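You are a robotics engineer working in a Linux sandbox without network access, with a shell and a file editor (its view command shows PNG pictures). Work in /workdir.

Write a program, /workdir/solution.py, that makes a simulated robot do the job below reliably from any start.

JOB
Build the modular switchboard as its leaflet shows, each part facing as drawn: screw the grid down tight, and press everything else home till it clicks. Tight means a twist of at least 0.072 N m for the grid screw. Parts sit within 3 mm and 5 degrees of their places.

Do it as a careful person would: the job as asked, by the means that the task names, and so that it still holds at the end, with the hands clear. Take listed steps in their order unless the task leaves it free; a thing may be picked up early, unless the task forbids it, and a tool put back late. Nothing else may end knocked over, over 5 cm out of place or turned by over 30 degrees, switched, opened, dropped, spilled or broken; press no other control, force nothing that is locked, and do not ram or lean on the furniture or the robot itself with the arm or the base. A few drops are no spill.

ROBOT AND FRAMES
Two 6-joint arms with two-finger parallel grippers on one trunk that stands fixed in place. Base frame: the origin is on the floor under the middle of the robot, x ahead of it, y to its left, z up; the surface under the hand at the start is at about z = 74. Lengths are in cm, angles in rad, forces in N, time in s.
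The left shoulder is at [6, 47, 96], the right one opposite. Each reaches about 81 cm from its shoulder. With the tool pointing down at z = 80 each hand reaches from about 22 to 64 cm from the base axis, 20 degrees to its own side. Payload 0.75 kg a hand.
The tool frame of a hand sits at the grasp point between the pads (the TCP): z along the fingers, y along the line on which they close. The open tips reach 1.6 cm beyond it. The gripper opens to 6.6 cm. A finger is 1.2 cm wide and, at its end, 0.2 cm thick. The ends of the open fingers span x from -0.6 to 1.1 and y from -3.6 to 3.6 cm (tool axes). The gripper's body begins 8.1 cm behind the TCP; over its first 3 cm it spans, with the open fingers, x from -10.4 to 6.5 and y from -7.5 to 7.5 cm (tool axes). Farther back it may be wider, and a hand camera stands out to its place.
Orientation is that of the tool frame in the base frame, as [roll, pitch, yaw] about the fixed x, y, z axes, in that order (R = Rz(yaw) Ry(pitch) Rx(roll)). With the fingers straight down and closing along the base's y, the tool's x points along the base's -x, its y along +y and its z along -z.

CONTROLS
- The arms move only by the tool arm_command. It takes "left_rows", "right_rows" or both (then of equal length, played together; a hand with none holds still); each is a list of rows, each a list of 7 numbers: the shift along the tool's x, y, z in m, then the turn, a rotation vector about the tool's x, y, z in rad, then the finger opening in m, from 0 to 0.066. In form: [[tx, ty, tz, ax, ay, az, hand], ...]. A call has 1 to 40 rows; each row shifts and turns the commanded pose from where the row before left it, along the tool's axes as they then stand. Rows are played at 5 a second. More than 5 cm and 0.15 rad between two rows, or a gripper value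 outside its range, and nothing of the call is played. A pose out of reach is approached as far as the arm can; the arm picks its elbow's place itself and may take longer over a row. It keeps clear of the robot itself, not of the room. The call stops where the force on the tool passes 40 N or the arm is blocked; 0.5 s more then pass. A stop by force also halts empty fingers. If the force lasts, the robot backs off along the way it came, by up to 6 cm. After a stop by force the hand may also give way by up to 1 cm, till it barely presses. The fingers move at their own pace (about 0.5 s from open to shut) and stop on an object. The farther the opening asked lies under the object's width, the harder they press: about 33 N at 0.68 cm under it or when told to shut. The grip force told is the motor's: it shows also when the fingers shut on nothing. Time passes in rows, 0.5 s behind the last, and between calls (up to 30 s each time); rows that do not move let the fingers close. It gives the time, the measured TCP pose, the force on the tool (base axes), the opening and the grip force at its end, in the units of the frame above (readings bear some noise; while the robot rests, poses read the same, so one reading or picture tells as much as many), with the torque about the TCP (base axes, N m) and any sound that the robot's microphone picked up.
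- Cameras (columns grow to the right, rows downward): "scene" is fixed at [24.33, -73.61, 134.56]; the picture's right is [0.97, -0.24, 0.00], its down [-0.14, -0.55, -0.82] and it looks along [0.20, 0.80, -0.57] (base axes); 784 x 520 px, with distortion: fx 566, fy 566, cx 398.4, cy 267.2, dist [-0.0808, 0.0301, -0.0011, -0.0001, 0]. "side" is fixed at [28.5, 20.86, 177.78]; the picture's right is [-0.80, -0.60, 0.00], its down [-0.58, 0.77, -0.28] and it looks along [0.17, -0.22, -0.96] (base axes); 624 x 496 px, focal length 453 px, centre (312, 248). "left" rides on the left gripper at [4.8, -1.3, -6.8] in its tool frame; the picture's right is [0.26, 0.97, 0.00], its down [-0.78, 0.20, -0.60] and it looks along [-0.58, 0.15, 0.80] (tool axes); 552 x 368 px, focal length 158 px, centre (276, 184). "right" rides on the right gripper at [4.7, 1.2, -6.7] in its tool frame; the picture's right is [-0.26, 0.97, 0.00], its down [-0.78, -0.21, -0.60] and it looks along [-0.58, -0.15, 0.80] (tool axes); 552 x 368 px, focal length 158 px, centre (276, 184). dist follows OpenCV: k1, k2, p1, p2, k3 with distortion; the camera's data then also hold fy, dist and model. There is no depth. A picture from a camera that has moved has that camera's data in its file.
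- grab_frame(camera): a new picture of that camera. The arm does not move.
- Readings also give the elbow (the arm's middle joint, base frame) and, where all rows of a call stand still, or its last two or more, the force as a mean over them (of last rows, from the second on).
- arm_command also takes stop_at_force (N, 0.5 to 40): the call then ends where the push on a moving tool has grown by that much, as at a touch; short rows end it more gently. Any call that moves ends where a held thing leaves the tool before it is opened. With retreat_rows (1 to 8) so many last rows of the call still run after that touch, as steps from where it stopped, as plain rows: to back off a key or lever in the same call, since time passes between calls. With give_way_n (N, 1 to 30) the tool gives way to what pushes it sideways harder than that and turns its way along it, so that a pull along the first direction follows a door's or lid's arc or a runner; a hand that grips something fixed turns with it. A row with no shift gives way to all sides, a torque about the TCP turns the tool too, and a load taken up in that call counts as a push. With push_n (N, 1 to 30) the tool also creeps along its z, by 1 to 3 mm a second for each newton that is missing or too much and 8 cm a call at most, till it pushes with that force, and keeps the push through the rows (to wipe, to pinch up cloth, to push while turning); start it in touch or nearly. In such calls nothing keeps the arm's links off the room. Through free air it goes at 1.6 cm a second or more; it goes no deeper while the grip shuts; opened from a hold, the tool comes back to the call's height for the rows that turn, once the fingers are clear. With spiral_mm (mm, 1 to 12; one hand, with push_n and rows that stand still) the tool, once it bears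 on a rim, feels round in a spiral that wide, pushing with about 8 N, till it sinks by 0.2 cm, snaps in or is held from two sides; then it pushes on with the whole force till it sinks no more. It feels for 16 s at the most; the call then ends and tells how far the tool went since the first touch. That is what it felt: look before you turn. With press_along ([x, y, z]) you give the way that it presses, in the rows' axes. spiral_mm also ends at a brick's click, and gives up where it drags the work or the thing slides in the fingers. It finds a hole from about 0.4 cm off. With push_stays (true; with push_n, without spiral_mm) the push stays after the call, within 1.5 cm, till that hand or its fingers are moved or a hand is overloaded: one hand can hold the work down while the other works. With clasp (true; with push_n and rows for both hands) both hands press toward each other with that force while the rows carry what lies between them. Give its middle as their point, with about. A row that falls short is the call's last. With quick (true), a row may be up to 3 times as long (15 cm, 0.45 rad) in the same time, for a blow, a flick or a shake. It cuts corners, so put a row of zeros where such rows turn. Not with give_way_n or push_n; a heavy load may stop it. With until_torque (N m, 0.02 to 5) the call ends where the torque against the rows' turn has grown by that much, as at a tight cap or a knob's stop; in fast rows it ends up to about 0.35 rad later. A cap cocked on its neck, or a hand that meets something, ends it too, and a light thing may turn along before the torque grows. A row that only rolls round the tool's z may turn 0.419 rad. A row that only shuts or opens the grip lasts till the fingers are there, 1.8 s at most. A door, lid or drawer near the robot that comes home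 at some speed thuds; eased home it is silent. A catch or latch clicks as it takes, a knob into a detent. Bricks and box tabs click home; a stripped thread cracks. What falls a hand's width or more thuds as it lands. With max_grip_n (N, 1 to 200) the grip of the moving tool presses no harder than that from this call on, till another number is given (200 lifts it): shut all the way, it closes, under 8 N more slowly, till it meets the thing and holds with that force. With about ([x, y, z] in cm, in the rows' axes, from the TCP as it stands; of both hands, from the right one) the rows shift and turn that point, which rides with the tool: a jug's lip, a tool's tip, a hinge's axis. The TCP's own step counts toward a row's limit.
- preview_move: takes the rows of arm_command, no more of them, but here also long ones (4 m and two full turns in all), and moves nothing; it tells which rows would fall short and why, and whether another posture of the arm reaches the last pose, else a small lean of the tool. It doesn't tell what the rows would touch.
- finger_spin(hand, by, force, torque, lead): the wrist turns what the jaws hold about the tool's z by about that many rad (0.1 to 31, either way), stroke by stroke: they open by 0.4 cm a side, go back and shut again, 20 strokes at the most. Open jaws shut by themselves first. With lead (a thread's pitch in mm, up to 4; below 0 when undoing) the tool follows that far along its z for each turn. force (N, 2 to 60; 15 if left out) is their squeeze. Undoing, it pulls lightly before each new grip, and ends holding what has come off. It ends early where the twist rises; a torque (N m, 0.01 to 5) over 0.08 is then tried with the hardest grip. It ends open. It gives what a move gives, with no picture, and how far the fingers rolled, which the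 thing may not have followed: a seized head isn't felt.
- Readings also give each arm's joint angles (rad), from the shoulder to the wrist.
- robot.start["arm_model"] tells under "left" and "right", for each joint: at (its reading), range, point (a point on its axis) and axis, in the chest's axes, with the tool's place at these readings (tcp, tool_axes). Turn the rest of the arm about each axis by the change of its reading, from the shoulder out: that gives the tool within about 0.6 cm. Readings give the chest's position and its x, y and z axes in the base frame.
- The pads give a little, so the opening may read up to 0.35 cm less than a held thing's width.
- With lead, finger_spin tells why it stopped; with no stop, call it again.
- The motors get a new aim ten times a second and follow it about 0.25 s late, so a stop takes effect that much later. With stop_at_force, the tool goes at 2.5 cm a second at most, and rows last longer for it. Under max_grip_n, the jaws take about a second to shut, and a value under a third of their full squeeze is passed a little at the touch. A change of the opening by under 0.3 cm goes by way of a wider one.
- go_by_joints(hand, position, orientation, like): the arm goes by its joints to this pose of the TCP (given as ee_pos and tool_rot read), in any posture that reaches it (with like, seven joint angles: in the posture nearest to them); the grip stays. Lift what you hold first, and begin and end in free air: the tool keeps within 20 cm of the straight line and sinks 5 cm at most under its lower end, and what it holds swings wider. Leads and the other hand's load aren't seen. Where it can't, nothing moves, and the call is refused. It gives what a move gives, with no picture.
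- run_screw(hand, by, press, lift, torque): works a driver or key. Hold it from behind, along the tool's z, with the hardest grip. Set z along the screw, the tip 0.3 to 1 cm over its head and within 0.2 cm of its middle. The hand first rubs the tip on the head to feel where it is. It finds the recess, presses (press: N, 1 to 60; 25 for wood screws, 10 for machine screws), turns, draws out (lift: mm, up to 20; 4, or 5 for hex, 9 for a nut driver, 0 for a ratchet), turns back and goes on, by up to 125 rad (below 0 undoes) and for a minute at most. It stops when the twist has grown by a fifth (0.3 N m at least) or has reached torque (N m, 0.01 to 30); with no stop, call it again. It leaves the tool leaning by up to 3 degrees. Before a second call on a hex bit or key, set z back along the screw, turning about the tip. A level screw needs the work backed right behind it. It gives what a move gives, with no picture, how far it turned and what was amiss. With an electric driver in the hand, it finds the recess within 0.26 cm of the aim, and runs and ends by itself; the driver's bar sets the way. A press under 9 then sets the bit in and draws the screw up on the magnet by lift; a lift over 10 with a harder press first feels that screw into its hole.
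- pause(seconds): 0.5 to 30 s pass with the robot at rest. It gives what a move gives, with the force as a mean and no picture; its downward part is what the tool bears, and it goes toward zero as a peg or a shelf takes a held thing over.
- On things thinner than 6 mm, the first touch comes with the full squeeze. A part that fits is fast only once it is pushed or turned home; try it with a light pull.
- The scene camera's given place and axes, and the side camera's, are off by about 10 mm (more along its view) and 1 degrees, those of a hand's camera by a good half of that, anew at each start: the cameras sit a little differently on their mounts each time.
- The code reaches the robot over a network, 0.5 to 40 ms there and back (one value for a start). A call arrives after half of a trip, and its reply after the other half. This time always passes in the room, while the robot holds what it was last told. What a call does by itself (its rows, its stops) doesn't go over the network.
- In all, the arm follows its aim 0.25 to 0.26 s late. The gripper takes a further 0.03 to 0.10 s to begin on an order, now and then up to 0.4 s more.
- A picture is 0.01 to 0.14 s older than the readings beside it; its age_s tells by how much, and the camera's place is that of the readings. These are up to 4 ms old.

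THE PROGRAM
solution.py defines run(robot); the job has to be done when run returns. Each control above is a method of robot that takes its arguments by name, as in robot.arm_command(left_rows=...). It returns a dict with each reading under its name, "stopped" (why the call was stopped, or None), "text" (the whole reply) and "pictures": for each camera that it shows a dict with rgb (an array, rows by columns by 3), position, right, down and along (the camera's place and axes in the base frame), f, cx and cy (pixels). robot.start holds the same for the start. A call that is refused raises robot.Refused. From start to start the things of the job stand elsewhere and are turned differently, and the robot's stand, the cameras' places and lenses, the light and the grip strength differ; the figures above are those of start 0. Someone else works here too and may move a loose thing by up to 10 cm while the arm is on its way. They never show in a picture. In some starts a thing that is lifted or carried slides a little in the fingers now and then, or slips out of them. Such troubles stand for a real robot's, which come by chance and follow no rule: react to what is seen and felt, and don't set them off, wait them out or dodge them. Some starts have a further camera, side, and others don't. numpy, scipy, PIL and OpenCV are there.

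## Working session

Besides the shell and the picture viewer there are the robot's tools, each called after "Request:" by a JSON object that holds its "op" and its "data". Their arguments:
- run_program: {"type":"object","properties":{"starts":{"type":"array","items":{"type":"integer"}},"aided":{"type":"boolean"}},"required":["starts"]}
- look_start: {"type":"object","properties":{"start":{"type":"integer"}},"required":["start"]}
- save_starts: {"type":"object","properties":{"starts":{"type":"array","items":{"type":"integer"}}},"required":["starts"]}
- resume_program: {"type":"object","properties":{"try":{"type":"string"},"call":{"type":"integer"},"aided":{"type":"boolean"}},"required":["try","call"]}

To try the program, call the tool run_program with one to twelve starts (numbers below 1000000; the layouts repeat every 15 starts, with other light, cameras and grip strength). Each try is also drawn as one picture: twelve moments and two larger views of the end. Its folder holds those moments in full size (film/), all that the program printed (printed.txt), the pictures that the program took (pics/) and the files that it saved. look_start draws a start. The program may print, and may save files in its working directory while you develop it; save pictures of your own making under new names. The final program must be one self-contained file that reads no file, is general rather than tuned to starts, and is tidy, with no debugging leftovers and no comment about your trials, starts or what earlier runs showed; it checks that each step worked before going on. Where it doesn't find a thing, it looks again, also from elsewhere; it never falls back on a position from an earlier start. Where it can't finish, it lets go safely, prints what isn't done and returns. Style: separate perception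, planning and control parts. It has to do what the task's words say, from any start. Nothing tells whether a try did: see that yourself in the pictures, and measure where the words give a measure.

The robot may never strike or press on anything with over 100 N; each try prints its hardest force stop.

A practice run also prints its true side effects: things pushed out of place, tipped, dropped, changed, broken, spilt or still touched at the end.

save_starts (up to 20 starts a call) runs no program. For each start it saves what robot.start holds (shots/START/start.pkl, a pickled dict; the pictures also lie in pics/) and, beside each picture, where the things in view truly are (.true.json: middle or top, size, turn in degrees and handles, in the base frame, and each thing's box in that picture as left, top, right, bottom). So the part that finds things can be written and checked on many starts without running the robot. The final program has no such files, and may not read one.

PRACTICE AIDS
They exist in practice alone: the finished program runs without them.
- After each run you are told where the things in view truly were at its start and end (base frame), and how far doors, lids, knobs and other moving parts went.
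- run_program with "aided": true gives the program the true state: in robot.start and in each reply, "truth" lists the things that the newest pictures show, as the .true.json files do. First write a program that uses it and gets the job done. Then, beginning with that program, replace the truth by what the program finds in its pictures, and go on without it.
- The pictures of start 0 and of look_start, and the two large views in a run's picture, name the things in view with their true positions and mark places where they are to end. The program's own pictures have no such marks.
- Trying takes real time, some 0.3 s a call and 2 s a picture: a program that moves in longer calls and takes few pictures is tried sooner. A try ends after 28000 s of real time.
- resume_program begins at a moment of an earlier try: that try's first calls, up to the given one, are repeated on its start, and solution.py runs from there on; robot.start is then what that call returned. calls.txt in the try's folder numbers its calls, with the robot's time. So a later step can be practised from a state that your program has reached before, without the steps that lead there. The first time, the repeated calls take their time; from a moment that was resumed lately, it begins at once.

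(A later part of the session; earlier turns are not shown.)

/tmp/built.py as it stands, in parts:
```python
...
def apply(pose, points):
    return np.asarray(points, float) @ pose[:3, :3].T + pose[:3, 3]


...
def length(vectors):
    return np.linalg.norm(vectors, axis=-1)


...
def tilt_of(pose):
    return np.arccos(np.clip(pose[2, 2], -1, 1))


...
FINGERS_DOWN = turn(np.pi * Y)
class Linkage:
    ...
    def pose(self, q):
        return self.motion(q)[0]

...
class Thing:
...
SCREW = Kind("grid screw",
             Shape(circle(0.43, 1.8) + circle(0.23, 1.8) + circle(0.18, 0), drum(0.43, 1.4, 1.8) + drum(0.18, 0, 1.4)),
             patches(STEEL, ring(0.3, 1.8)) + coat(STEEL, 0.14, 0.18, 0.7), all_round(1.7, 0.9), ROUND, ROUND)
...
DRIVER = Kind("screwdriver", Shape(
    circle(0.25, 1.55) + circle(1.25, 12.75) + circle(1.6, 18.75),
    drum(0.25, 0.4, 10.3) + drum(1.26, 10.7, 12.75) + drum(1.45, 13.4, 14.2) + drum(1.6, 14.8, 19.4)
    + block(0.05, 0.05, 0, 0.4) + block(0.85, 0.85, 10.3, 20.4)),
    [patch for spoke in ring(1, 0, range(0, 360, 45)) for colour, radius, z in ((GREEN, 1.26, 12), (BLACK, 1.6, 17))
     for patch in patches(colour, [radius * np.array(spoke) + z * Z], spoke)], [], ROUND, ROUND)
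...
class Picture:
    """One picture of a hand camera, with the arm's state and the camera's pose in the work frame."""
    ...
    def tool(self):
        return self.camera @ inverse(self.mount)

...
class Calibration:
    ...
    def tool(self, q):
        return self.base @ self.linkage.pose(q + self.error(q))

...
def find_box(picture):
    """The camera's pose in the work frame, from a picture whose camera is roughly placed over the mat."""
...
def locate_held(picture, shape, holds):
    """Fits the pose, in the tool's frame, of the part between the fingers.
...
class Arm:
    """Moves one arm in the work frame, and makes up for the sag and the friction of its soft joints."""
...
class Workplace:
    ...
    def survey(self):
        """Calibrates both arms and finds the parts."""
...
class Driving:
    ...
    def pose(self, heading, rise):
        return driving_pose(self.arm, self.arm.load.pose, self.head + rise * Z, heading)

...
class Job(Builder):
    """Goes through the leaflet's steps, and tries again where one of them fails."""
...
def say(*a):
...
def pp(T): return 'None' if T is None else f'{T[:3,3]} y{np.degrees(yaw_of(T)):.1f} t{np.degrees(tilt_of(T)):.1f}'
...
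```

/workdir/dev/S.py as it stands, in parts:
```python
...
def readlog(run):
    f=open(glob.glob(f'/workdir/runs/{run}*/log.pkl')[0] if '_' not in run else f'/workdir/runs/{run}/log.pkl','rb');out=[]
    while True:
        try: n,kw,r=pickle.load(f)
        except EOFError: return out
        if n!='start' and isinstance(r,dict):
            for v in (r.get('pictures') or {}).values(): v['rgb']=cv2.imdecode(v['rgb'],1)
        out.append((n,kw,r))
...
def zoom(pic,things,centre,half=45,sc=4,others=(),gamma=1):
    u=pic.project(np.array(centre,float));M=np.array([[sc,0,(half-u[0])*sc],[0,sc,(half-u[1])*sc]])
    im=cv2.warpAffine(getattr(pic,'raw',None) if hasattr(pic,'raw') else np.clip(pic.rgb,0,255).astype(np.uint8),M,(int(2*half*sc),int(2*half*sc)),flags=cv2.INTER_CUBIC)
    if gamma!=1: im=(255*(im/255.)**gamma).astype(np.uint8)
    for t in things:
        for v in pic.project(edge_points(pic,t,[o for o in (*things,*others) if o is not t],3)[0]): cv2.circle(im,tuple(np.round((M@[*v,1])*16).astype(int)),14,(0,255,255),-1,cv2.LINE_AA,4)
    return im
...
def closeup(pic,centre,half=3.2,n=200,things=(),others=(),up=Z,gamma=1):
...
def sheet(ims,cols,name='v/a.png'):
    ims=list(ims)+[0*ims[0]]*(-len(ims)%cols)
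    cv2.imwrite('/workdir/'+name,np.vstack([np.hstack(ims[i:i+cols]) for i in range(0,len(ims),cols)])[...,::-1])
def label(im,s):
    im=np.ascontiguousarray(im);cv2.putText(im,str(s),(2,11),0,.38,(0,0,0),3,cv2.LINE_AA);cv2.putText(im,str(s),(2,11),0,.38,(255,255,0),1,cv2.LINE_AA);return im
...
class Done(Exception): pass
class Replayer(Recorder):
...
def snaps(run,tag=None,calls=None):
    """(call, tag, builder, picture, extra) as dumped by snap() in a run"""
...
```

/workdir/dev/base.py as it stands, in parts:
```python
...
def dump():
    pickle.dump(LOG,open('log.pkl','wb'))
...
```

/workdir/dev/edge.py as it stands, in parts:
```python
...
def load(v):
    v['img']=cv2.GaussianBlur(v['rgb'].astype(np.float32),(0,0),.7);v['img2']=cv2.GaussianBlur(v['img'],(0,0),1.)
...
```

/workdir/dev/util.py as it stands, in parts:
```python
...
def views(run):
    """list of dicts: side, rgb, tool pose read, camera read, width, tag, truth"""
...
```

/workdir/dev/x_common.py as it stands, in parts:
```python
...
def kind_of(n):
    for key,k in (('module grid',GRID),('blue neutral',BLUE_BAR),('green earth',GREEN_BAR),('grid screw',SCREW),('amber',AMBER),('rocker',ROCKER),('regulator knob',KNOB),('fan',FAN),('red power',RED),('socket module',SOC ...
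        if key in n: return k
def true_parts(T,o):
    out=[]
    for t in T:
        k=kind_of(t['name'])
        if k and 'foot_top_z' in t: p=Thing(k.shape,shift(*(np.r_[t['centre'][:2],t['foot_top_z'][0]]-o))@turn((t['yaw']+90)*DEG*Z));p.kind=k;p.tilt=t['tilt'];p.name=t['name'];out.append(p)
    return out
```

View /workdir/v/a.png

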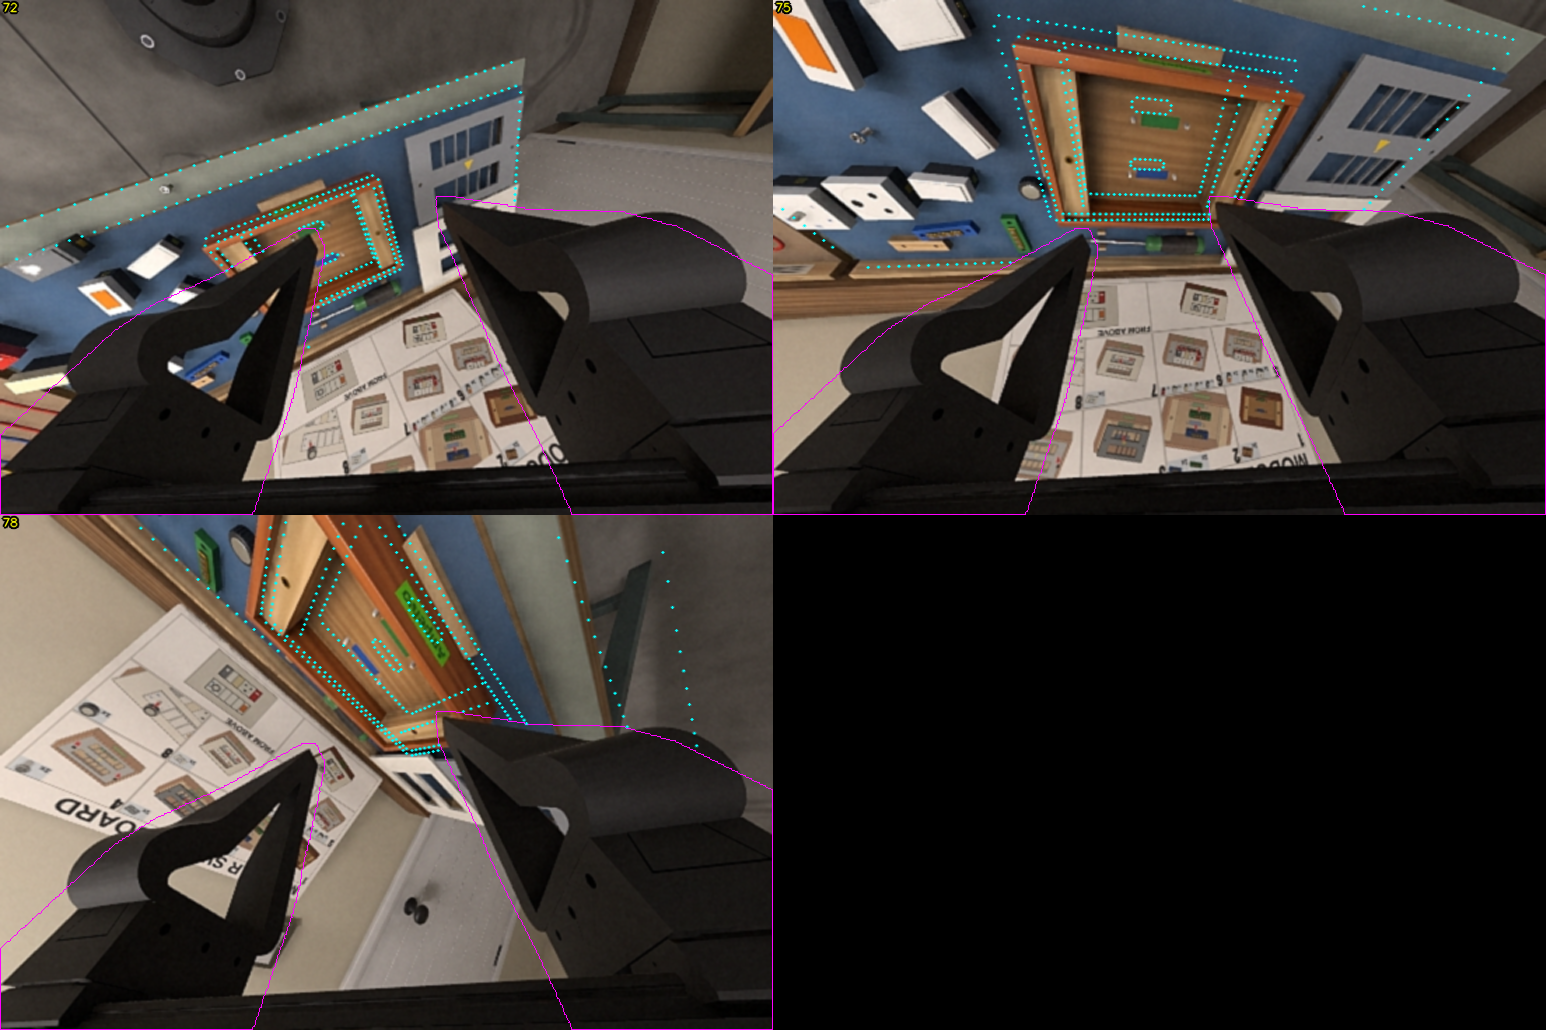

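```bash
cd /workdir && cat > /tmp/a.py <<'E'
from dev.S import *
import dev.S as S
S._SAY[0]=''
orig=Arm.picture
ims=[]
for run in ('044_start0','051_start0'):
    LG=readlog(run);R=Replayer(LG,0);J=Job(R)
    pics=[]
    def pic(self):
        p=orig(self);p.call=R.i;p.first=p.camera;p.raw=LG[R.i][2]['pictures'][self.side]['rgb'];pics.append(p)
        if R.i>=75: raise Done()
        return p
    Arm.picture=pic
    try: J.survey()
    except Done: pass
    a=J.arms[1];v=a.calibration.views[0]
    print(pp(v[1]),a.calibration.values[:15]);p=pics[-2];p.camera=v[1]
    ims.append(zoom(p,[J.box,J.bench],[0,0,3],100,3.8))
    p=pics[-1];f=find_box(p);print(pp(p.first),pp(f.pose),f.found,f.sought)
sheet(ims,2)
E
python3 - < /tmp/a.py
```

```text
[-18.01   3.21  32.62] y75.9 t140.1 [ 0.01 -0.    0.    0.    0.   -0.01  0.   -0.    0.   -0.    0.    0.   49.69  1.83 75.19]
[-12.44  -3.91  25.23] y97.0 t122.1 [-12.54  -4.64  25.2 ] y97.2 t121.9 240 253
[-14.64   3.61  34.48] y73.8 t145.8 [ 0.01 -0.01  0.    0.07  0.08  0.02  0.   -0.01  0.   -0.    0.    0.   44.96  0.97 74.93]
[-8.69 -4.02 27.01] y96.6 t132.0 [-12.03  -5.52  25.39] y99.6 t126.5 249 273
```

View /workdir/v/a.png

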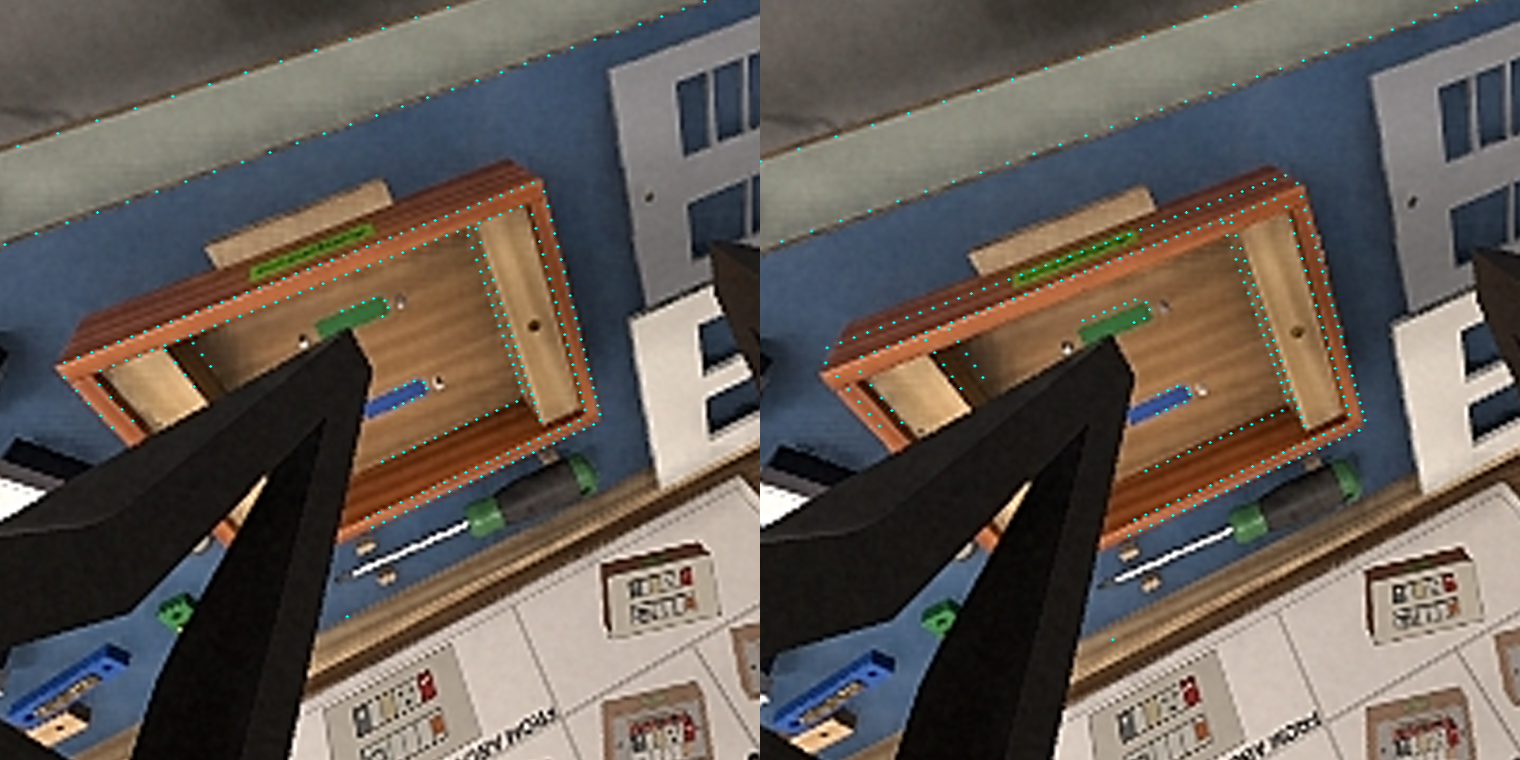

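```bash
cd /workdir && cat > dev/l.sh <<'E'
# sh dev/l.sh RUN from to [width]
awk -F'[][]' -v a=$2 -v b=$3 '$2>=a && $2<=b' /workdir/runs/$1/say.txt | grep -v " look " | sed 's/ \[[^]]*\] y[-0-9.]* t[0-9.]* hold/ hold/' | cut -c1-${4:-170}
E
sh dev/l.sh 051_start3 158 207 | uniq | head -30; echo; sh dev/l.sh 051_start1 340 356;  grep "found grid screw" runs/051_start1/say.txt; echo; sh dev/l.sh 051_start9 160 180;  sh dev/l.sh 051_start9 403 447 | uniq
```

```text
[161] align 1.22 0.21 <12 -19 38|-0.6 0.1 0.3> box 157 160 hold 124 150 <0 0 -1|-0.2 0.2 0.0> 0.31
[166] align 1.22 0.22 <-21 -2 -15|-0.0 0.4 -0.1> box 154 156 hold 117 150 <0 -0 -2|-0.1 0.2 -0.0> 0.3
[169] lower 0.1 <6 -11 50|-0.2 -0.2 -0.1> [-1.5 2.1 7.9]
[170] lower 0.05 <7 -12 49|-0.3 -0.3 -0.0> [4.5 -4.7 10.9]
[171] push <10 -15 49|-0.4 -0.4 0.1> [1.3 -1.8 11.1]
[175] offset [(47, 110), (47, 133), (42, 139)] <1 5 -19|-0.3 -0.1 -0.2>
[182] press 10 <30 -31 70|-1.1 -0.9 0.0> [-6.7 6.1 12.6]
[185] offset [(46, 97), (44, 118), (39, 117)] <-3 -3 -9|0.4 -0.1 0.9>
[192] press 17.0 <43 -81 -104|-1.8 -1.1 0.4> [-7.2 6.9 16.8]
[195] offset [(35, 117), (25, 108), (33, 110)] <0 0 8|-0.1 0.1 1.1>
[195] lost blue neutral bar [3. 0. 0.66] y0.0 t0.0
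[195] FAILURE the blue neutral bar does not sit in its place
[207] found blue neutral bar [5.06 -0.96 1.7 ] y-169.1 t92.2 0.86 0.0
[207] FAILURE no hand can take the blue neutral bar where it lies
[207] LAST FAILURE no hand can take the blue neutral bar where it lies
[207] too many failures
[207] END clock 306.4 real 409.66 cpu 68.25 MB 222

[347] ! w 0.0 stopped in row 14 (right hand): the held thing left the tool
[347] stroke [-0.01 0.03 0.05] 4.92 True w 0.0 1.2 0.02 [(107.0, 79.3)]
[352] SEAT 5 fit the grid screw call 352 t 511.9
[352] PLAN grid screw [14.76 -12.78 -0.02] y0.0 t0.0 right 6.68 True tool [14.62 -13.02 2.83] y60.0 t30.0 [-0.14 8.77 6.5 ] y60.0 t30.0
[355] confirm grid screw 0.0
[355] lost grid screw [14.76 -12.78 -0.02] y0.0 t0.0
[355] FAILURE the grid screw is not where it was
[135] found grid screw [14.76 -12.78 -0.02] y0.0 t0.0 1.07 0.0
[135] found grid screw [ 6.49 -28.83 0.01] y0.0 t0.0 0.79 0.0
[361] found grid screw [1.14 -9.84 4.6 ] y0.0 t0.0 0.73 0.0
[372] found grid screw [-0.57 -7.96 4.6 ] y0.0 t0.0 0.76 0.0
[397] found grid screw [-0.46 -8.07 4.6 ] y0.0 t0.0 0.86 0.0

[162] confirm blue neutral bar 0.89 <-17 -4 0|0.0 0.0 -0.5> 0.0
[165] confirm blue neutral bar 0.88 <-2 1 0|0.0 0.2 0.0> 0.0
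[167] at <1 2 -4|-0.1 0.1 0.2> [-8.1 -4.9 0.9]
[170] held 94 98 <3 1 1|0.2 -0.1 0.1> w 1.7
[171] ! w 0.0 stopped in row 9 (right hand): the held thing left the tool
[171] FAILURE the arm was stopped on its way
[179] found blue neutral bar [11.84 -24.35 -0.02] y2.7 t0.2 1.08 0.0
[179] PLAN blue neutral bar [11.84 -24.35 -0.02] y2.7 t0.2 right 10.22 True tool [11.73 -22.12 1.96] y-87.3 t18.1 [3. -2.23 2.74] y90.0 t18.0
[405] SEAT 5 fit the grid screw call 405 t 556.9
[405] PLAN grid screw [16.8 -35.63 -0.02] y0.0 t0.0 right 6.84 [-10.6 -6.5 0. ] y0.0 t0.0 tool [16.46 -35.63 2.81] y-180.0 t0.0 [-10.94 -6.5 2.83] y180.0 t0.0
[408] confirm grid screw 0.85 <6 -8 -0|0.0 0.0 0.0> 0.0
[411] confirm grid screw 0.7 <4 -0 0|-0.0 0.0 0.0> 0.0
[413] at <6 18 -1|0.3 -0.0 -0.1> [-8.3 -2. 0.8]
[416] held 22 28 <-37 1 34|-0.0 -12.6 0.0> w 0.79
[423] set down <9 1 -6|0.1 -0.2 -0.0> [-2.1 -5.1 0.4]
[425] PLAN grid screw [-10.6 -6.5 0. ] y0.0 t0.0 left 1.7 True tool [-10.94 -6.5 2.83] y180.0 t0.0 [-0.34 9. 6.48] y180.0 t0.0
[430] confirm grid screw 0.59 <-71 -7 0|0.1 -0.1 -0.0> 0.0
[433] confirm grid screw 0.5 <1 61 -0|-0.0 -0.0 -0.0> 0.0
[435] at <-2 -6 -4|-0.1 -0.1 -0.0> [0.4 -0.6 -3.5]
[436] width 0.0
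[438] FAILURE the fingers missed the grid screw
[438] PLAN grid screw [-11.3 -5.96 0. ] y-0.0 t0.1 left 1.7 True tool [-10.96 -5.96 2.83] y-0.0 t0.1 [0.34 9. 6.48] y-0.0 t0.0
[441] confirm grid screw 0.25 <4 -45 0|0.0 -0.0 -0.0> 0.0
[441] lost grid screw [-11.3 -5.96 0. ] y-0.0 t0.1
[441] FAILURE the grid screw is not where it was
[447] found grid screw [-0.28 -8.99 6.77] y-0.0 t179.7 0.79 0.0
[447] FAILURE no hand can take the grid screw where it lies
[447] LAST FAILURE no hand can take the grid screw where it lies
[447] too many failures
[447] END clock 627.5 real 872.69 cpu 116.33 MB 331
```

```bash
cd /workdir && python3 -m dev.moves 051_start1 051_start8 051_start11 051_start9 051_start3 2>&1 | cut -c1-200 | head -60; sh dev/l.sh 051_start3 125 160; python3 -m dev.show 051_start3:161,166,175
```

```text
== 051_start1
353 grid screw [57.3, -13.5, 75.7] 41.0 92 | [([54.9, -10.8], 31.0, 352)]
354 grid screw [59.0, -15.5, 75.5] 40.0 80 | [([54.9, -10.8], 31.0, 352), ([57.3, -13.5], 41.0, 353)]
== 051_start8
174 blue neutral bar [44.2, -22.5, 76.1] -90.0 1 | []
188 white rocker switch [52.1, -27.0, 76.9] -89.0 0 | [([50.0, -27.4], -90.0, 187)]
188 red power switch [10.1, -16.3, 5.7] 95.0 86 | []
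419 grey bell push [36.8, -9.1, 77.5] 7.0 0 | [([36.7, -9.2], 7.0, 418)]
424 grey bell push [39.7, -28.4, 77.3] 0.0 1 | []
426 grey bell push [39.9, -28.4, 77.0] 0.0 1 | [([39.7, -28.4], 0.0, 425)]
444 amber indicator module [39.6, -5.9, 77.4] 0.0 0 | []
446 amber indicator module [39.6, -6.0, 77.0] 0.0 0 | [([39.6, -5.9], 0.0, 445)]
544 amber indicator module [62.0, 14.2, 77.1] -60.0 1 | []
558 amber indicator module [62.2, 13.8, 77.0] -60.0 0 | [([62.0, 14.2], -60.0, 557)]
634 amber indicator module [42.5, 15.6, 77.2] -90.0 0 | []
648 amber indicator module [42.6, 17.5, 76.8] -90.0 58 | [([42.5, 15.6], -90.0, 647)]
== 051_start11
168 blue neutral bar [57.8, -3.7, 76.0] -106.0 1 | [([57.2, -3.5], -90.0, 167)]
175 blue neutral bar [36.0, -11.5, 76.2] 120.0 1 | []
223 grey bell push [34.6, -8.8, 77.4] 0.0 1 | [([35.1, -19.5], 165.0, 217)]
225 grey bell push [34.5, -9.0, 77.0] 0.0 0 | [([35.1, -19.5], 165.0, 217), ([34.6, -8.8], 0.0, 224)]
237 socket module [53.4, -10.5, 77.2] -94.0 1 | [([53.2, -10.5], -90.0, 236)]
243 socket module [39.1, -10.5, 77.2] -90.0 0 | []
247 socket module [38.9, -10.4, 76.9] -90.0 0 | [([39.1, -10.5], -90.0, 246)]
257 green earth bar [62.9, -3.0, 75.9] -115.0 1 | [([62.2, -3.5], -90.0, 256)]
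263 green earth bar [34.4, -17.7, 76.1] -88.0 3 | []
284 green earth bar [42.0, -1.5, 76.4] 60.0 1 | []
286 green earth bar [42.1, -1.4, 76.0] 60.0 1 | [([42.0, -1.5], 60.0, 285)]
292 white rocker switch [36.3, -3.5, 76.9] -89.0 0 | [([37.5, 0.0], -90.0, 291), ([44.6, -5.3], 119.0, 291)]
377 grid screw [31.5, 0.5, 76.6] 15.0 3 | [([31.4, 0.6], 15.0, 376)]
400 grid screw [39.1, 2.7, 76.5] 15.0 1 | [([31.4, 0.6], 15.0, 376), ([31.5, 0.5], 15.0, 378)]
402 grid screw [39.1, 2.7, 76.1] 15.0 0 | [([31.4, 0.6], 15.0, 376), ([31.5, 0.5], 15.0, 378), ([39.1, 2.7], 15.0, 401)]
525 grid screw [31.9, -17.7, 76.6] 119.0 7 | [([31.6, -17.8], 118.0, 524)]
530 grid screw [34.4, 0.0, 76.4] 119.0 7 | [([31.4, 0.6], 15.0, 376), ([31.5, 0.5], 15.0, 378), ([39.1, 2.7], 15.0, 401), ([39.1, 2.7], 15.0, 412)]
== 051_start9
171 blue neutral bar [51.9, -17.3, 75.9] -87.0 0 | [([52.2, -13.5], -90.0, 168)]
420 grid screw [29.6, 0.5, 76.4] 49.0 12 | []
423 grid screw [29.8, 0.4, 76.1] 49.0 12 | [([29.6, 0.5], 49.0, 422)]
424 grid screw [28.9, 0.7, 75.5] 69.0 80 | [([29.6, 0.5], 49.0, 422), ([29.8, 0.4], 49.0, 423)]
== 051_start3
[135] found module grid [-3.98 27.03 2.05] y-0.1 t0.5 1.15 35.13
[135] found cover plate [11.61 26.98 2.09] y0.0 t0.5 0.97 0.0
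[135] found screwdriver [15.18 -9.69 0.64] y-0.4 t86.6 0.9 0.0
[135] found white rocker switch [12.33 -13.71 0.03] y22.4 t0.1 1.14 36.7
[135] found white rocker switch [12.09 -20.67 -0.02] y-66.3 t0.6 1.12 24.47
[135] found grey bell push [-9.8 -28.63 0.05] y-21.6 t0.1 1.08 0.0
[135] found white rocker switch [ 2.73 -16.8 0.03] y-72.8 t0.5 1.03 33.83
[135] found white rocker switch [-7.71 -35.65 0.03] y0.0 t0.2 1.01 10.8
[135] found cream blank [ 0.92 -39.35 0.02] y25.7 t0.0 0.99 0.0
[135] found amber indicator [-10.31 -21.54 0.06] y110.5 t0.3 0.99 0.0
[135] found red power switch [-5.4 -17.92 0.03] y82.4 t0.1 0.99 0.0
[135] found socket [ 8.06 -27.51 0.03] y0.2 t0.3 0.98 0.0
[135] found green earth bar [17.12 -20.45 0.02] y-0.1 t0.1 0.97 0.0
[135] found fan regulator [ 8.95 -34.81 0. ] y-87.1 t0.2 0.96 0.0
[135] found blue neutral bar [-11.73 -1.48 0.06] y172.8 t0.1 0.91 0.0
[135] found grid screw [16.79 -40.35 -0.02] y-0.0 t0.0 1.13 0.0
[135] found regulator knob [15.59 -36.53 -0.03] y0.0 t0.2 1.03 0.0
[135] found grid screw [-0.49 -29.72 -0. ] y-0.0 t0.0 0.95 0.0
[135] SEAT 1 fit the blue neutral bar call 134 t 182.9
[135] PLAN blue neutral bar [-11.73 -1.48 0.06] y172.8 t0.1 left 7.9 True tool [-12.06 -4.12 1.95] y-97.2 t6.1 [3. 2.66 2.65] y90.0 t6.0
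[140] confirm blue neutral bar 1.19 <5 -3 2|-0.2 -0.2 -0.3> 0.0
[143] confirm blue neutral bar 1.1 <-0 1 2|-0.3 -0.1 -0.1> 0.0
[145] at <-1 -11 1|-0.3 -0.1 -0.1> [6.1 -8.9 -3.2]
[148] held 126 155 <-1 4 -11|-1.2 1.1 -0.6> w 1.71
[151] align 1.8 0.44 <-8 44 -30|-0.1 1.0 -0.1> box 156 157 hold 119 149 <-36 8 12|-1.1 0.3 0.1> 0.32
[155] align 1.8 0.09 <8 2 -8|0.2 0.5 0.3> box 160 161 hold 123 150 <2 1 -0|-0.5 -0.1 -0.2> 0.32
[156] align 1.22 0.13 <7 -0 52|0.1 0.9 0.3> box 159 161 hold 124 150 <1 0 -1|-0.3 0.1 -0.1> 0.31
```

View /workdir/v/a.png

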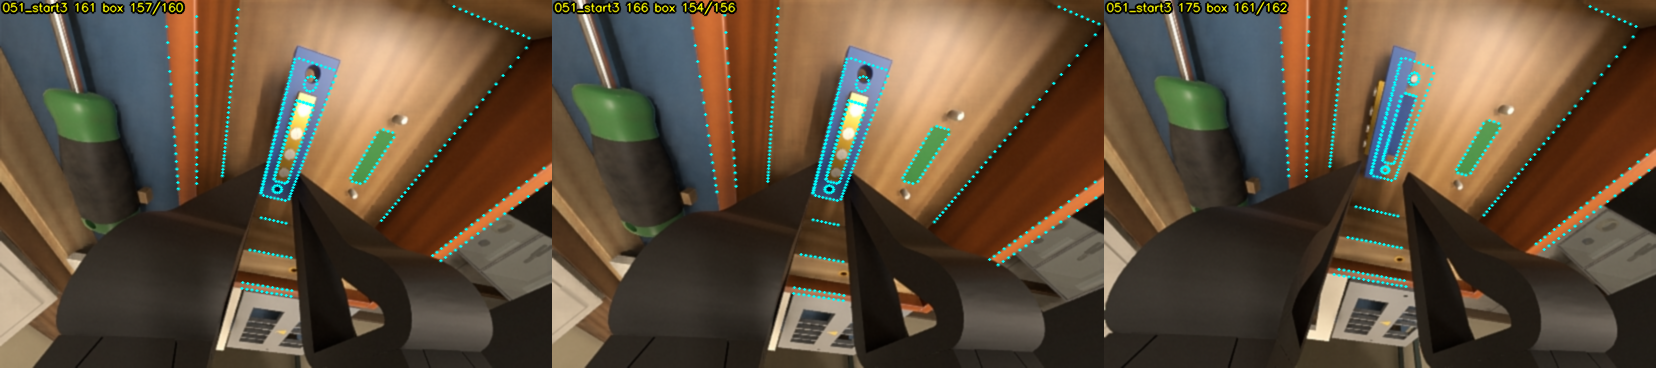

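```bash
cd /workdir && sh dev/l.sh 051_start12 383 432 150; echo; sh dev/l.sh 051_start11 370 440 150 | grep -v stroke; echo;  for i in 1 6 7 9 11 12; do grep -hE "held [0-9]+ [0-9]+ .* w 0\.[6-9]|lower 0.[37] |thread " runs/051_start$i/say.txt | cut -c1-70 | awk '{printf "%s; ",$0} /lower 0.3/{print ""}' | sed 's/\[[-0-9. ]*\]//g'; done
```

```text
[386] set down <-1 16 5|0.4 -0.1 0.0> [-2.4 -3.8 3. ]
[388] PLAN grid screw [-10.6 -9.5 0. ] y0.0 t0.0 left 1.72 True tool [-10.26 -9.5 2.83] y-0.0 t0.0 [-0.17 9.29 6.48] y120.0 t0.0
[393] confirm grid screw 0.98 <10 8 0|-0.0 0.0 -0.0> 0.0
[396] confirm grid screw 0.89 <-1 -1 0|0.0 -0.1 -0.0> 0.0
[398] at <5 5 4|0.1 0.0 0.0> [-1.4 3.4 -0.2]
[401] held 24 36 <-2 -0 -0|-0.1 -0.4 -0.0> w 0.78
[404] align 2.4 0.08 <5 -8 -13|0.0 0.6 0.0> box 260 315 hold 23 36 <2 -0 2|-0.1 -0.4 -0.0> 0.1
[405] align 1.82 0.14 <11 -10 54|-0.2 0.3 0.0> box 273 322 hold 24 36 <-1 -1 -1|0.1 0.3 -0.5> 0.09
[410] align 1.82 0.05 <-5 4 -3|0.1 0.1 0.0> box 268 303 hold 23 36 <-2 1 -1|-0.1 0.0 -0.4> 0.08
[411] lower 0.7 <11 -27 132|-0.4 -0.5 -0.1> [-2.2 1. 12.5]
[413] align 1.82 0.33 <31 -33 5|-0.5 -1.0 -0.0> box 303 346 hold 20 36 <3 -2 1|0.3 0.2 -0.4> 0.09
[416] align 1.82 0.22 <4 -12 -41|-17.5 -10.3 -0.1> box 278 301 hold 34 38 <12 -2 34|-0.0 20.5 -0.4> 0.38
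[418] align 1.82 0.28 <15 -28 -15|-21.8 -12.4 -0.1> box 236 261 hold 29 38 <35 2 1|-0.3 24.7 -0.3> 0.23
[420] lower 0.7 <-7 -0 66|0.0 0.1 -0.0> [-3.4 4.8 4.1]
[421] lower 0.3 <12 -19 39|-0.3 -0.2 -0.1> [-5.8 5.9 3.6]
[429] pinch [-0.01 -0.01 0.02] 0.24
[431] FAILURE the fingers missed the screw's head

[370] confirm grid screw 0.89 <1 2 0|-0.0 -0.0 0.0> 0.0
[373] confirm grid screw 0.83 <-8 -3 -0|-0.0 0.1 0.0> 0.0
[375] at <-13 -3 -2|-0.0 -0.1 0.0> [-1. 0.9 0.6]
[378] held 25 31 <-44 2 33|0.2 -1.2 0.0> w 0.78
[381] align 2.4 0.19 <-10 19 2|0.1 -0.1 -0.0> box 157 168 hold 26 31 <1 1 -0|0.1 -0.1 -0.1> 0.31
[383] align 2.4 0.02 <0 -1 7|-0.3 0.0 -0.0> box 158 160 hold 27 31 <0 -0 0|0.0 0.1 0.2> 0.31
[384] align 1.82 0.16 <-0 -1 65|-0.3 0.1 -0.0> box 157 160 hold 27 31 <0 0 0|-0.0 -0.0 0.1> 0.31
[387] align 1.82 0.05 <5 -3 -6|0.0 0.1 0.0> box 156 159 hold 27 31 <1 1 0|-0.1 0.1 0.1> 0.31
[388] lower 0.7 <6 -9 100|-0.1 0.0 0.0> [2.5 -1.9 9.7]
[389] lower 0.3 <20 -20 94|-0.5 -0.4 -0.1> [1.5 -1.2 11.9]
[390] thread <19 -22 96|-0.2 -0.2 0.8> [0.8 -0.9 3.5]
[391] thread <12 -23 93|-0.2 -0.3 0.5> [6.2 -5.4 8.7]
[392] thread <9 -31 91|-0.1 -0.1 -0.1> [-1. 0.2 4. ]
[392] FAILURE the screw does not find its thread
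[401] set down <-4 -0 -15|0.0 0.0 0.1> [-5.1 6.7 -0.2]
[403] PLAN grid screw [-6.1 -14. 0. ] y0.0 t0.0 left 1.9 True tool [-6.1 -13.66 2.83] y90.0 t0.0 [0. -8.66 6.48] y90.0 t0.0
[406] confirm grid screw 1.0 <7 -33 0|0.0 -0.1 0.0> 0.0
[409] confirm grid screw 0.86 <-2 -1 -0|0.1 -0.1 0.0> 0.0
[411] at <4 -0 8|-0.1 -0.1 -0.0> [-0.9 0.3 2.3]
[414] held 33 37 <-5 -1 -0|-0.1 -0.8 -0.0> w 0.78
[417] align 2.4 0.13 <-6 13 -7|-0.5 0.2 -0.0> box 174 178 hold 28 37 <2 1 -1|-0.0 0.5 0.0> -0.04
[418] align 1.82 0.14 <-6 14 51|-0.5 0.1 -0.0> box 173 177 hold 27 37 <-0 0 -0|0.0 -0.1 0.3> -0.05
[422] align 1.82 0.09 <-3 9 6|0.1 0.1 0.0> box 166 168 hold 30 37 <-0 0 -0|-0.1 -0.0 0.3> -0.05
[427] align 1.82 0.05 <-0 -5 7|0.1 -0.0 0.0> box 162 166 hold 30 37 <-0 0 0|-0.0 -0.1 0.4> -0.04
[428] lower 0.7 <9 -30 136|-0.5 -0.3 -0.2> [2.3 -1.4 14. ]
[430] align 1.82 0.39 <14 -39 7|-0.6 -0.4 0.0> box 151 153 hold 26 37 <3 -1 2|0.0 -0.1 0.3> -0.02
[433] align 1.82 0.04 <3 4 11|0.1 -0.2 -0.0> box 160 163 hold 27 37 <-0 -1 0|0.2 0.2 0.4> -0.02
[434] lower 0.7 <-1 -3 82|-0.1 0.0 0.1> [1.1 -0.4 5.3]
[435] lower 0.3 <-3 2 43|-0.0 0.1 -0.1> [1.2 -1.7 6.6]

 held 35 36 <1 3 2|-0.3 0.5 -0.0> w 0.78;  lower 0.7 <-17 -3 48|0.1 0.3 -0.3> ;  lower 0.3 <-4 -13 47|0.0 0.2 0.0> ; 
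 held 29 36 <1 -1 0|0.2 0.3 -0.0> w 0.79;  lower 0.7 <-5 -10 66|0.1 0.1 -0.1> ;  lower 0.3 <2 -6 37|0.2 0.0 0.1> ; 
 held 34 38 <-4 1 -3|-0.3 0.5 0.1> w 0.82;  lower 0.7 <-2 -6 77|-0.1 -0.2 0.0> ;  lower 0.3 <5 1 52|0.2 -0.1 0.1> ; 
 held 26 32 <-1 1 -2|-0.1 0.0 -0.0> w 0.81;  lower 0.7 <1 -10 112|-0.1 -0.1 -0.2> ;  lower 0.7 <4 9 59|0.2 -0.1 -0.2> ;  lower 0.3 <4 -2 23|-0.2 -0.0 0.2> ; 
 held 32 36 <-1 0 0|0.1 -0.1 0.0> w 0.78;  held 28 36 <-6 -0 -1|-0.0 -0.9 -0.0> w 0.78;  lower 0.7 <8 -1 76|-0.1 -0.1 0.1> ;  lower 0.3 <7 -2 36|-0.2 -0.1 -0.2> ; 
 held 26 36 <1 2 2|-0.1 0.0 0.0> w 0.81;  lower 0.7 <3 5 82|0.3 -0.2 0.0> ;  lower 0.3 <20 4 45|0.3 -0.3 0.1> ; 
 held 22 28 <-37 1 34|-0.0 -12.6 0.0> w 0.79;  held 25 31 <-44 2 33|0.2 -1.2 0.0> w 0.78;  lower 0.7 <6 -9 100|-0.1 0.0 0.0> ;  lower 0.3 <20 -20 94|-0.5 -0.4 -0.1> ; 
 thread <19 -22 96|-0.2 -0.2 0.8> ;  thread <12 -23 93|-0.2 -0.3 0.5> ;  thread <9 -31 91|-0.1 -0.1 -0.1> ;  held 33 37 <-5 -1 -0|-0.1 -0.8 -0.0> w 0.78;  lower 0.7 <9 -30 136|-0.5 -0.3 -0.2> ;  lower 0.7 <-1 -3 82|-0.1 0.0 0.1> ;  lower 0.3 <-3 2 43|-0.0 0.1 -0.1> ; 
 held 23 37 <2 1 2|-0.0 -0.3 0.0> w 0.78;  held 24 37 <3 -0 2|0.1 0.1 -0.0> w 0.78;  lower 0.7 <31 -11 139|-0.3 -0.9 0.1> ;  lower 0.7 <-6 4 57|-0.0 0.1 0.1> ;  lower 0.3 <-7 -3 35|-0.0 0.2 -0.2> ; 
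 held 26 38 <-2 2 3|-0.1 -0.7 0.0> w 0.78;  lower 0.7 <22 47 146|1.1 -0.7 0.0> ;  lower 0.7 <-4 -8 54|-0.5 0.1 0.0> ;  lower 0.3 <-3 -6 55|-0.2 0.3 -0.1> ; 
 held 25 36 <-2 -0 1|0.2 -0.5 -0.0> w 0.78;  held 24 36 <-2 -0 -0|-0.1 -0.4 -0.0> w 0.78;  lower 0.7 <11 -27 132|-0.4 -0.5 -0.1> ;  lower 0.7 <-7 -0 66|0.0 0.1 -0.0> ;  lower 0.3 <12 -19 39|-0.3 -0.2 -0.1> ; 
```

```bash
cd /workdir && cat > dev/mkheld.py <<'E'
from dev.S import *
import dev.S as S,os
S._SAY[0]=''
out=[]
for d in sorted(glob.glob('/workdir/runs/0*_start*')):
    run=os.path.basename(d)
    if run[:3] not in sys.argv[1:] or not os.path.exists(d+'/snaps.pkl'): continue
    last=None
    for i,t,J,p,x in snaps(run,'hold'):
        L=J.arm.load;w=J.arm.tool@L.pose
        tr=[t for t in true_parts(p.truth,p.origin) if t.kind is L.kind and length(t.pose[:3,3]-w[:3,3])<2.5] if p.truth else []
        out.append(dict(run=run,call=i,kind=L.kind.name,png=cv2.imencode('.png',p.raw)[1],f=p.focal,w=p.opening,mount=p.mount,camera=p.camera,holds=J.arm.holds,pose=L.pose,purchase=getattr(J.arm,'purchase',None),side=J.arm.side,true=(tr[0].pose,tr[0].tilt) if tr else None))
pickle.dump(out,open('/workdir/dev/held.pkl','wb'));print(len(out))
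E
python3 -m dev.mkheld 044 051; cat >> dev/S.py <<'E'
def helds(kind=None):
    for d in pickle.load(open('/workdir/dev/held.pkl','rb')):
        if kind is None or d['kind']==kind.name:
            raw=cv2.imdecode(d['png'],1);p=Picture(dict(rgb=raw,f=d['f'],cx=276,cy=184),None,d['w'],d['mount'],d['camera']);p.raw=raw
            p.__dict__.update({k:d[k] for k in('run','call','holds','pose','purchase','side','true')});p.kind=DRIVER if d['kind']=='screwdriver' else kind_of(d['kind']);yield p
E
cat dev/x_common.py | head -30; cat > /tmp/a.py <<'E'
from dev.S import *
ims=[];last=None
for p in helds(SCREW):
    new=last is None or p.run!=last.run or p.call-last.call>9
    if p.run.startswith('051') and (new or (p.run,p.call) in (('051_start12',416),('051_start12',418),('051_start11',387),('051_start11',427),('051_start12',410),('051_start9',419))):
        f=locate_held(p,SCREW.shape,p.holds)[0];c=apply(p.tool@p.holds[0],[0,0,.8])
        ims.append(label(closeup(p,c,1.3,200,[Thing(SCREW.shape,p.tool@f.pose)],up=-p.tool[:3,2],gamma=.7),f'{p.run[9:]}:{p.call} {f.found}/{f.sought} T{p.true[1] if p.true else -1:.0f} t{np.degrees(tilt_of(p.tool@FINGERS_DOWN)):.0f}'))
    last=p
sheet(ims[:32],8)
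E
python3 - < /tmp/a.py
```

```text
732
BOXES={0:(50.2,2),8:(50.2,2),1:(40.2,2),2:(40.2,7),4:(40.2,7),5:(40.2,7),9:(40.2,7),13:(40.2,7),3:(45.2,2),14:(45.2,2),6:(40.2,-3),10:(40.2,-3),7:(40.2,17),11:(45.2,17),12:(40.2,12)}
def origin(arm):
    o=arm.calibration.values[12:15];return np.array([round((o[0]-.2)/5)*5+.2,round((o[1]-2)/5)*5+2,75.2])
def tell(J,name,arm,cam=None):
    if cam: J.robot.grab_frame(camera=cam)
    for t in J.robot.truth:
        if name in t['name']: say('   truth',t['name'],np.array(t['centre'])-origin(arm),'foot/top',np.array(t['foot_top_z'])-75.2,'yaw',t['yaw']+90,'tilt',t['tilt'])
def kind_of(n):
    for key,k in (('module grid',GRID),('blue neutral',BLUE_BAR),('green earth',GREEN_BAR),('grid screw',SCREW),('amber',AMBER),('rocker',ROCKER),('regulator knob',KNOB),('fan',FAN),('red power',RED),('socket module',SOCKET),('blank',BLANK),('bell',BELL),('cover',COVER)):
        if key in n: return k
def true_parts(T,o):
    out=[]
    for t in T:
        k=kind_of(t['name'])
        if k and 'foot_top_z' in t: p=Thing(k.shape,shift(*(np.r_[t['centre'][:2],t['foot_top_z'][0]]-o))@turn((t['yaw']+90)*DEG*Z));p.kind=k;p.tilt=t['tilt'];p.name=t['name'];out.append(p)
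    return out
```

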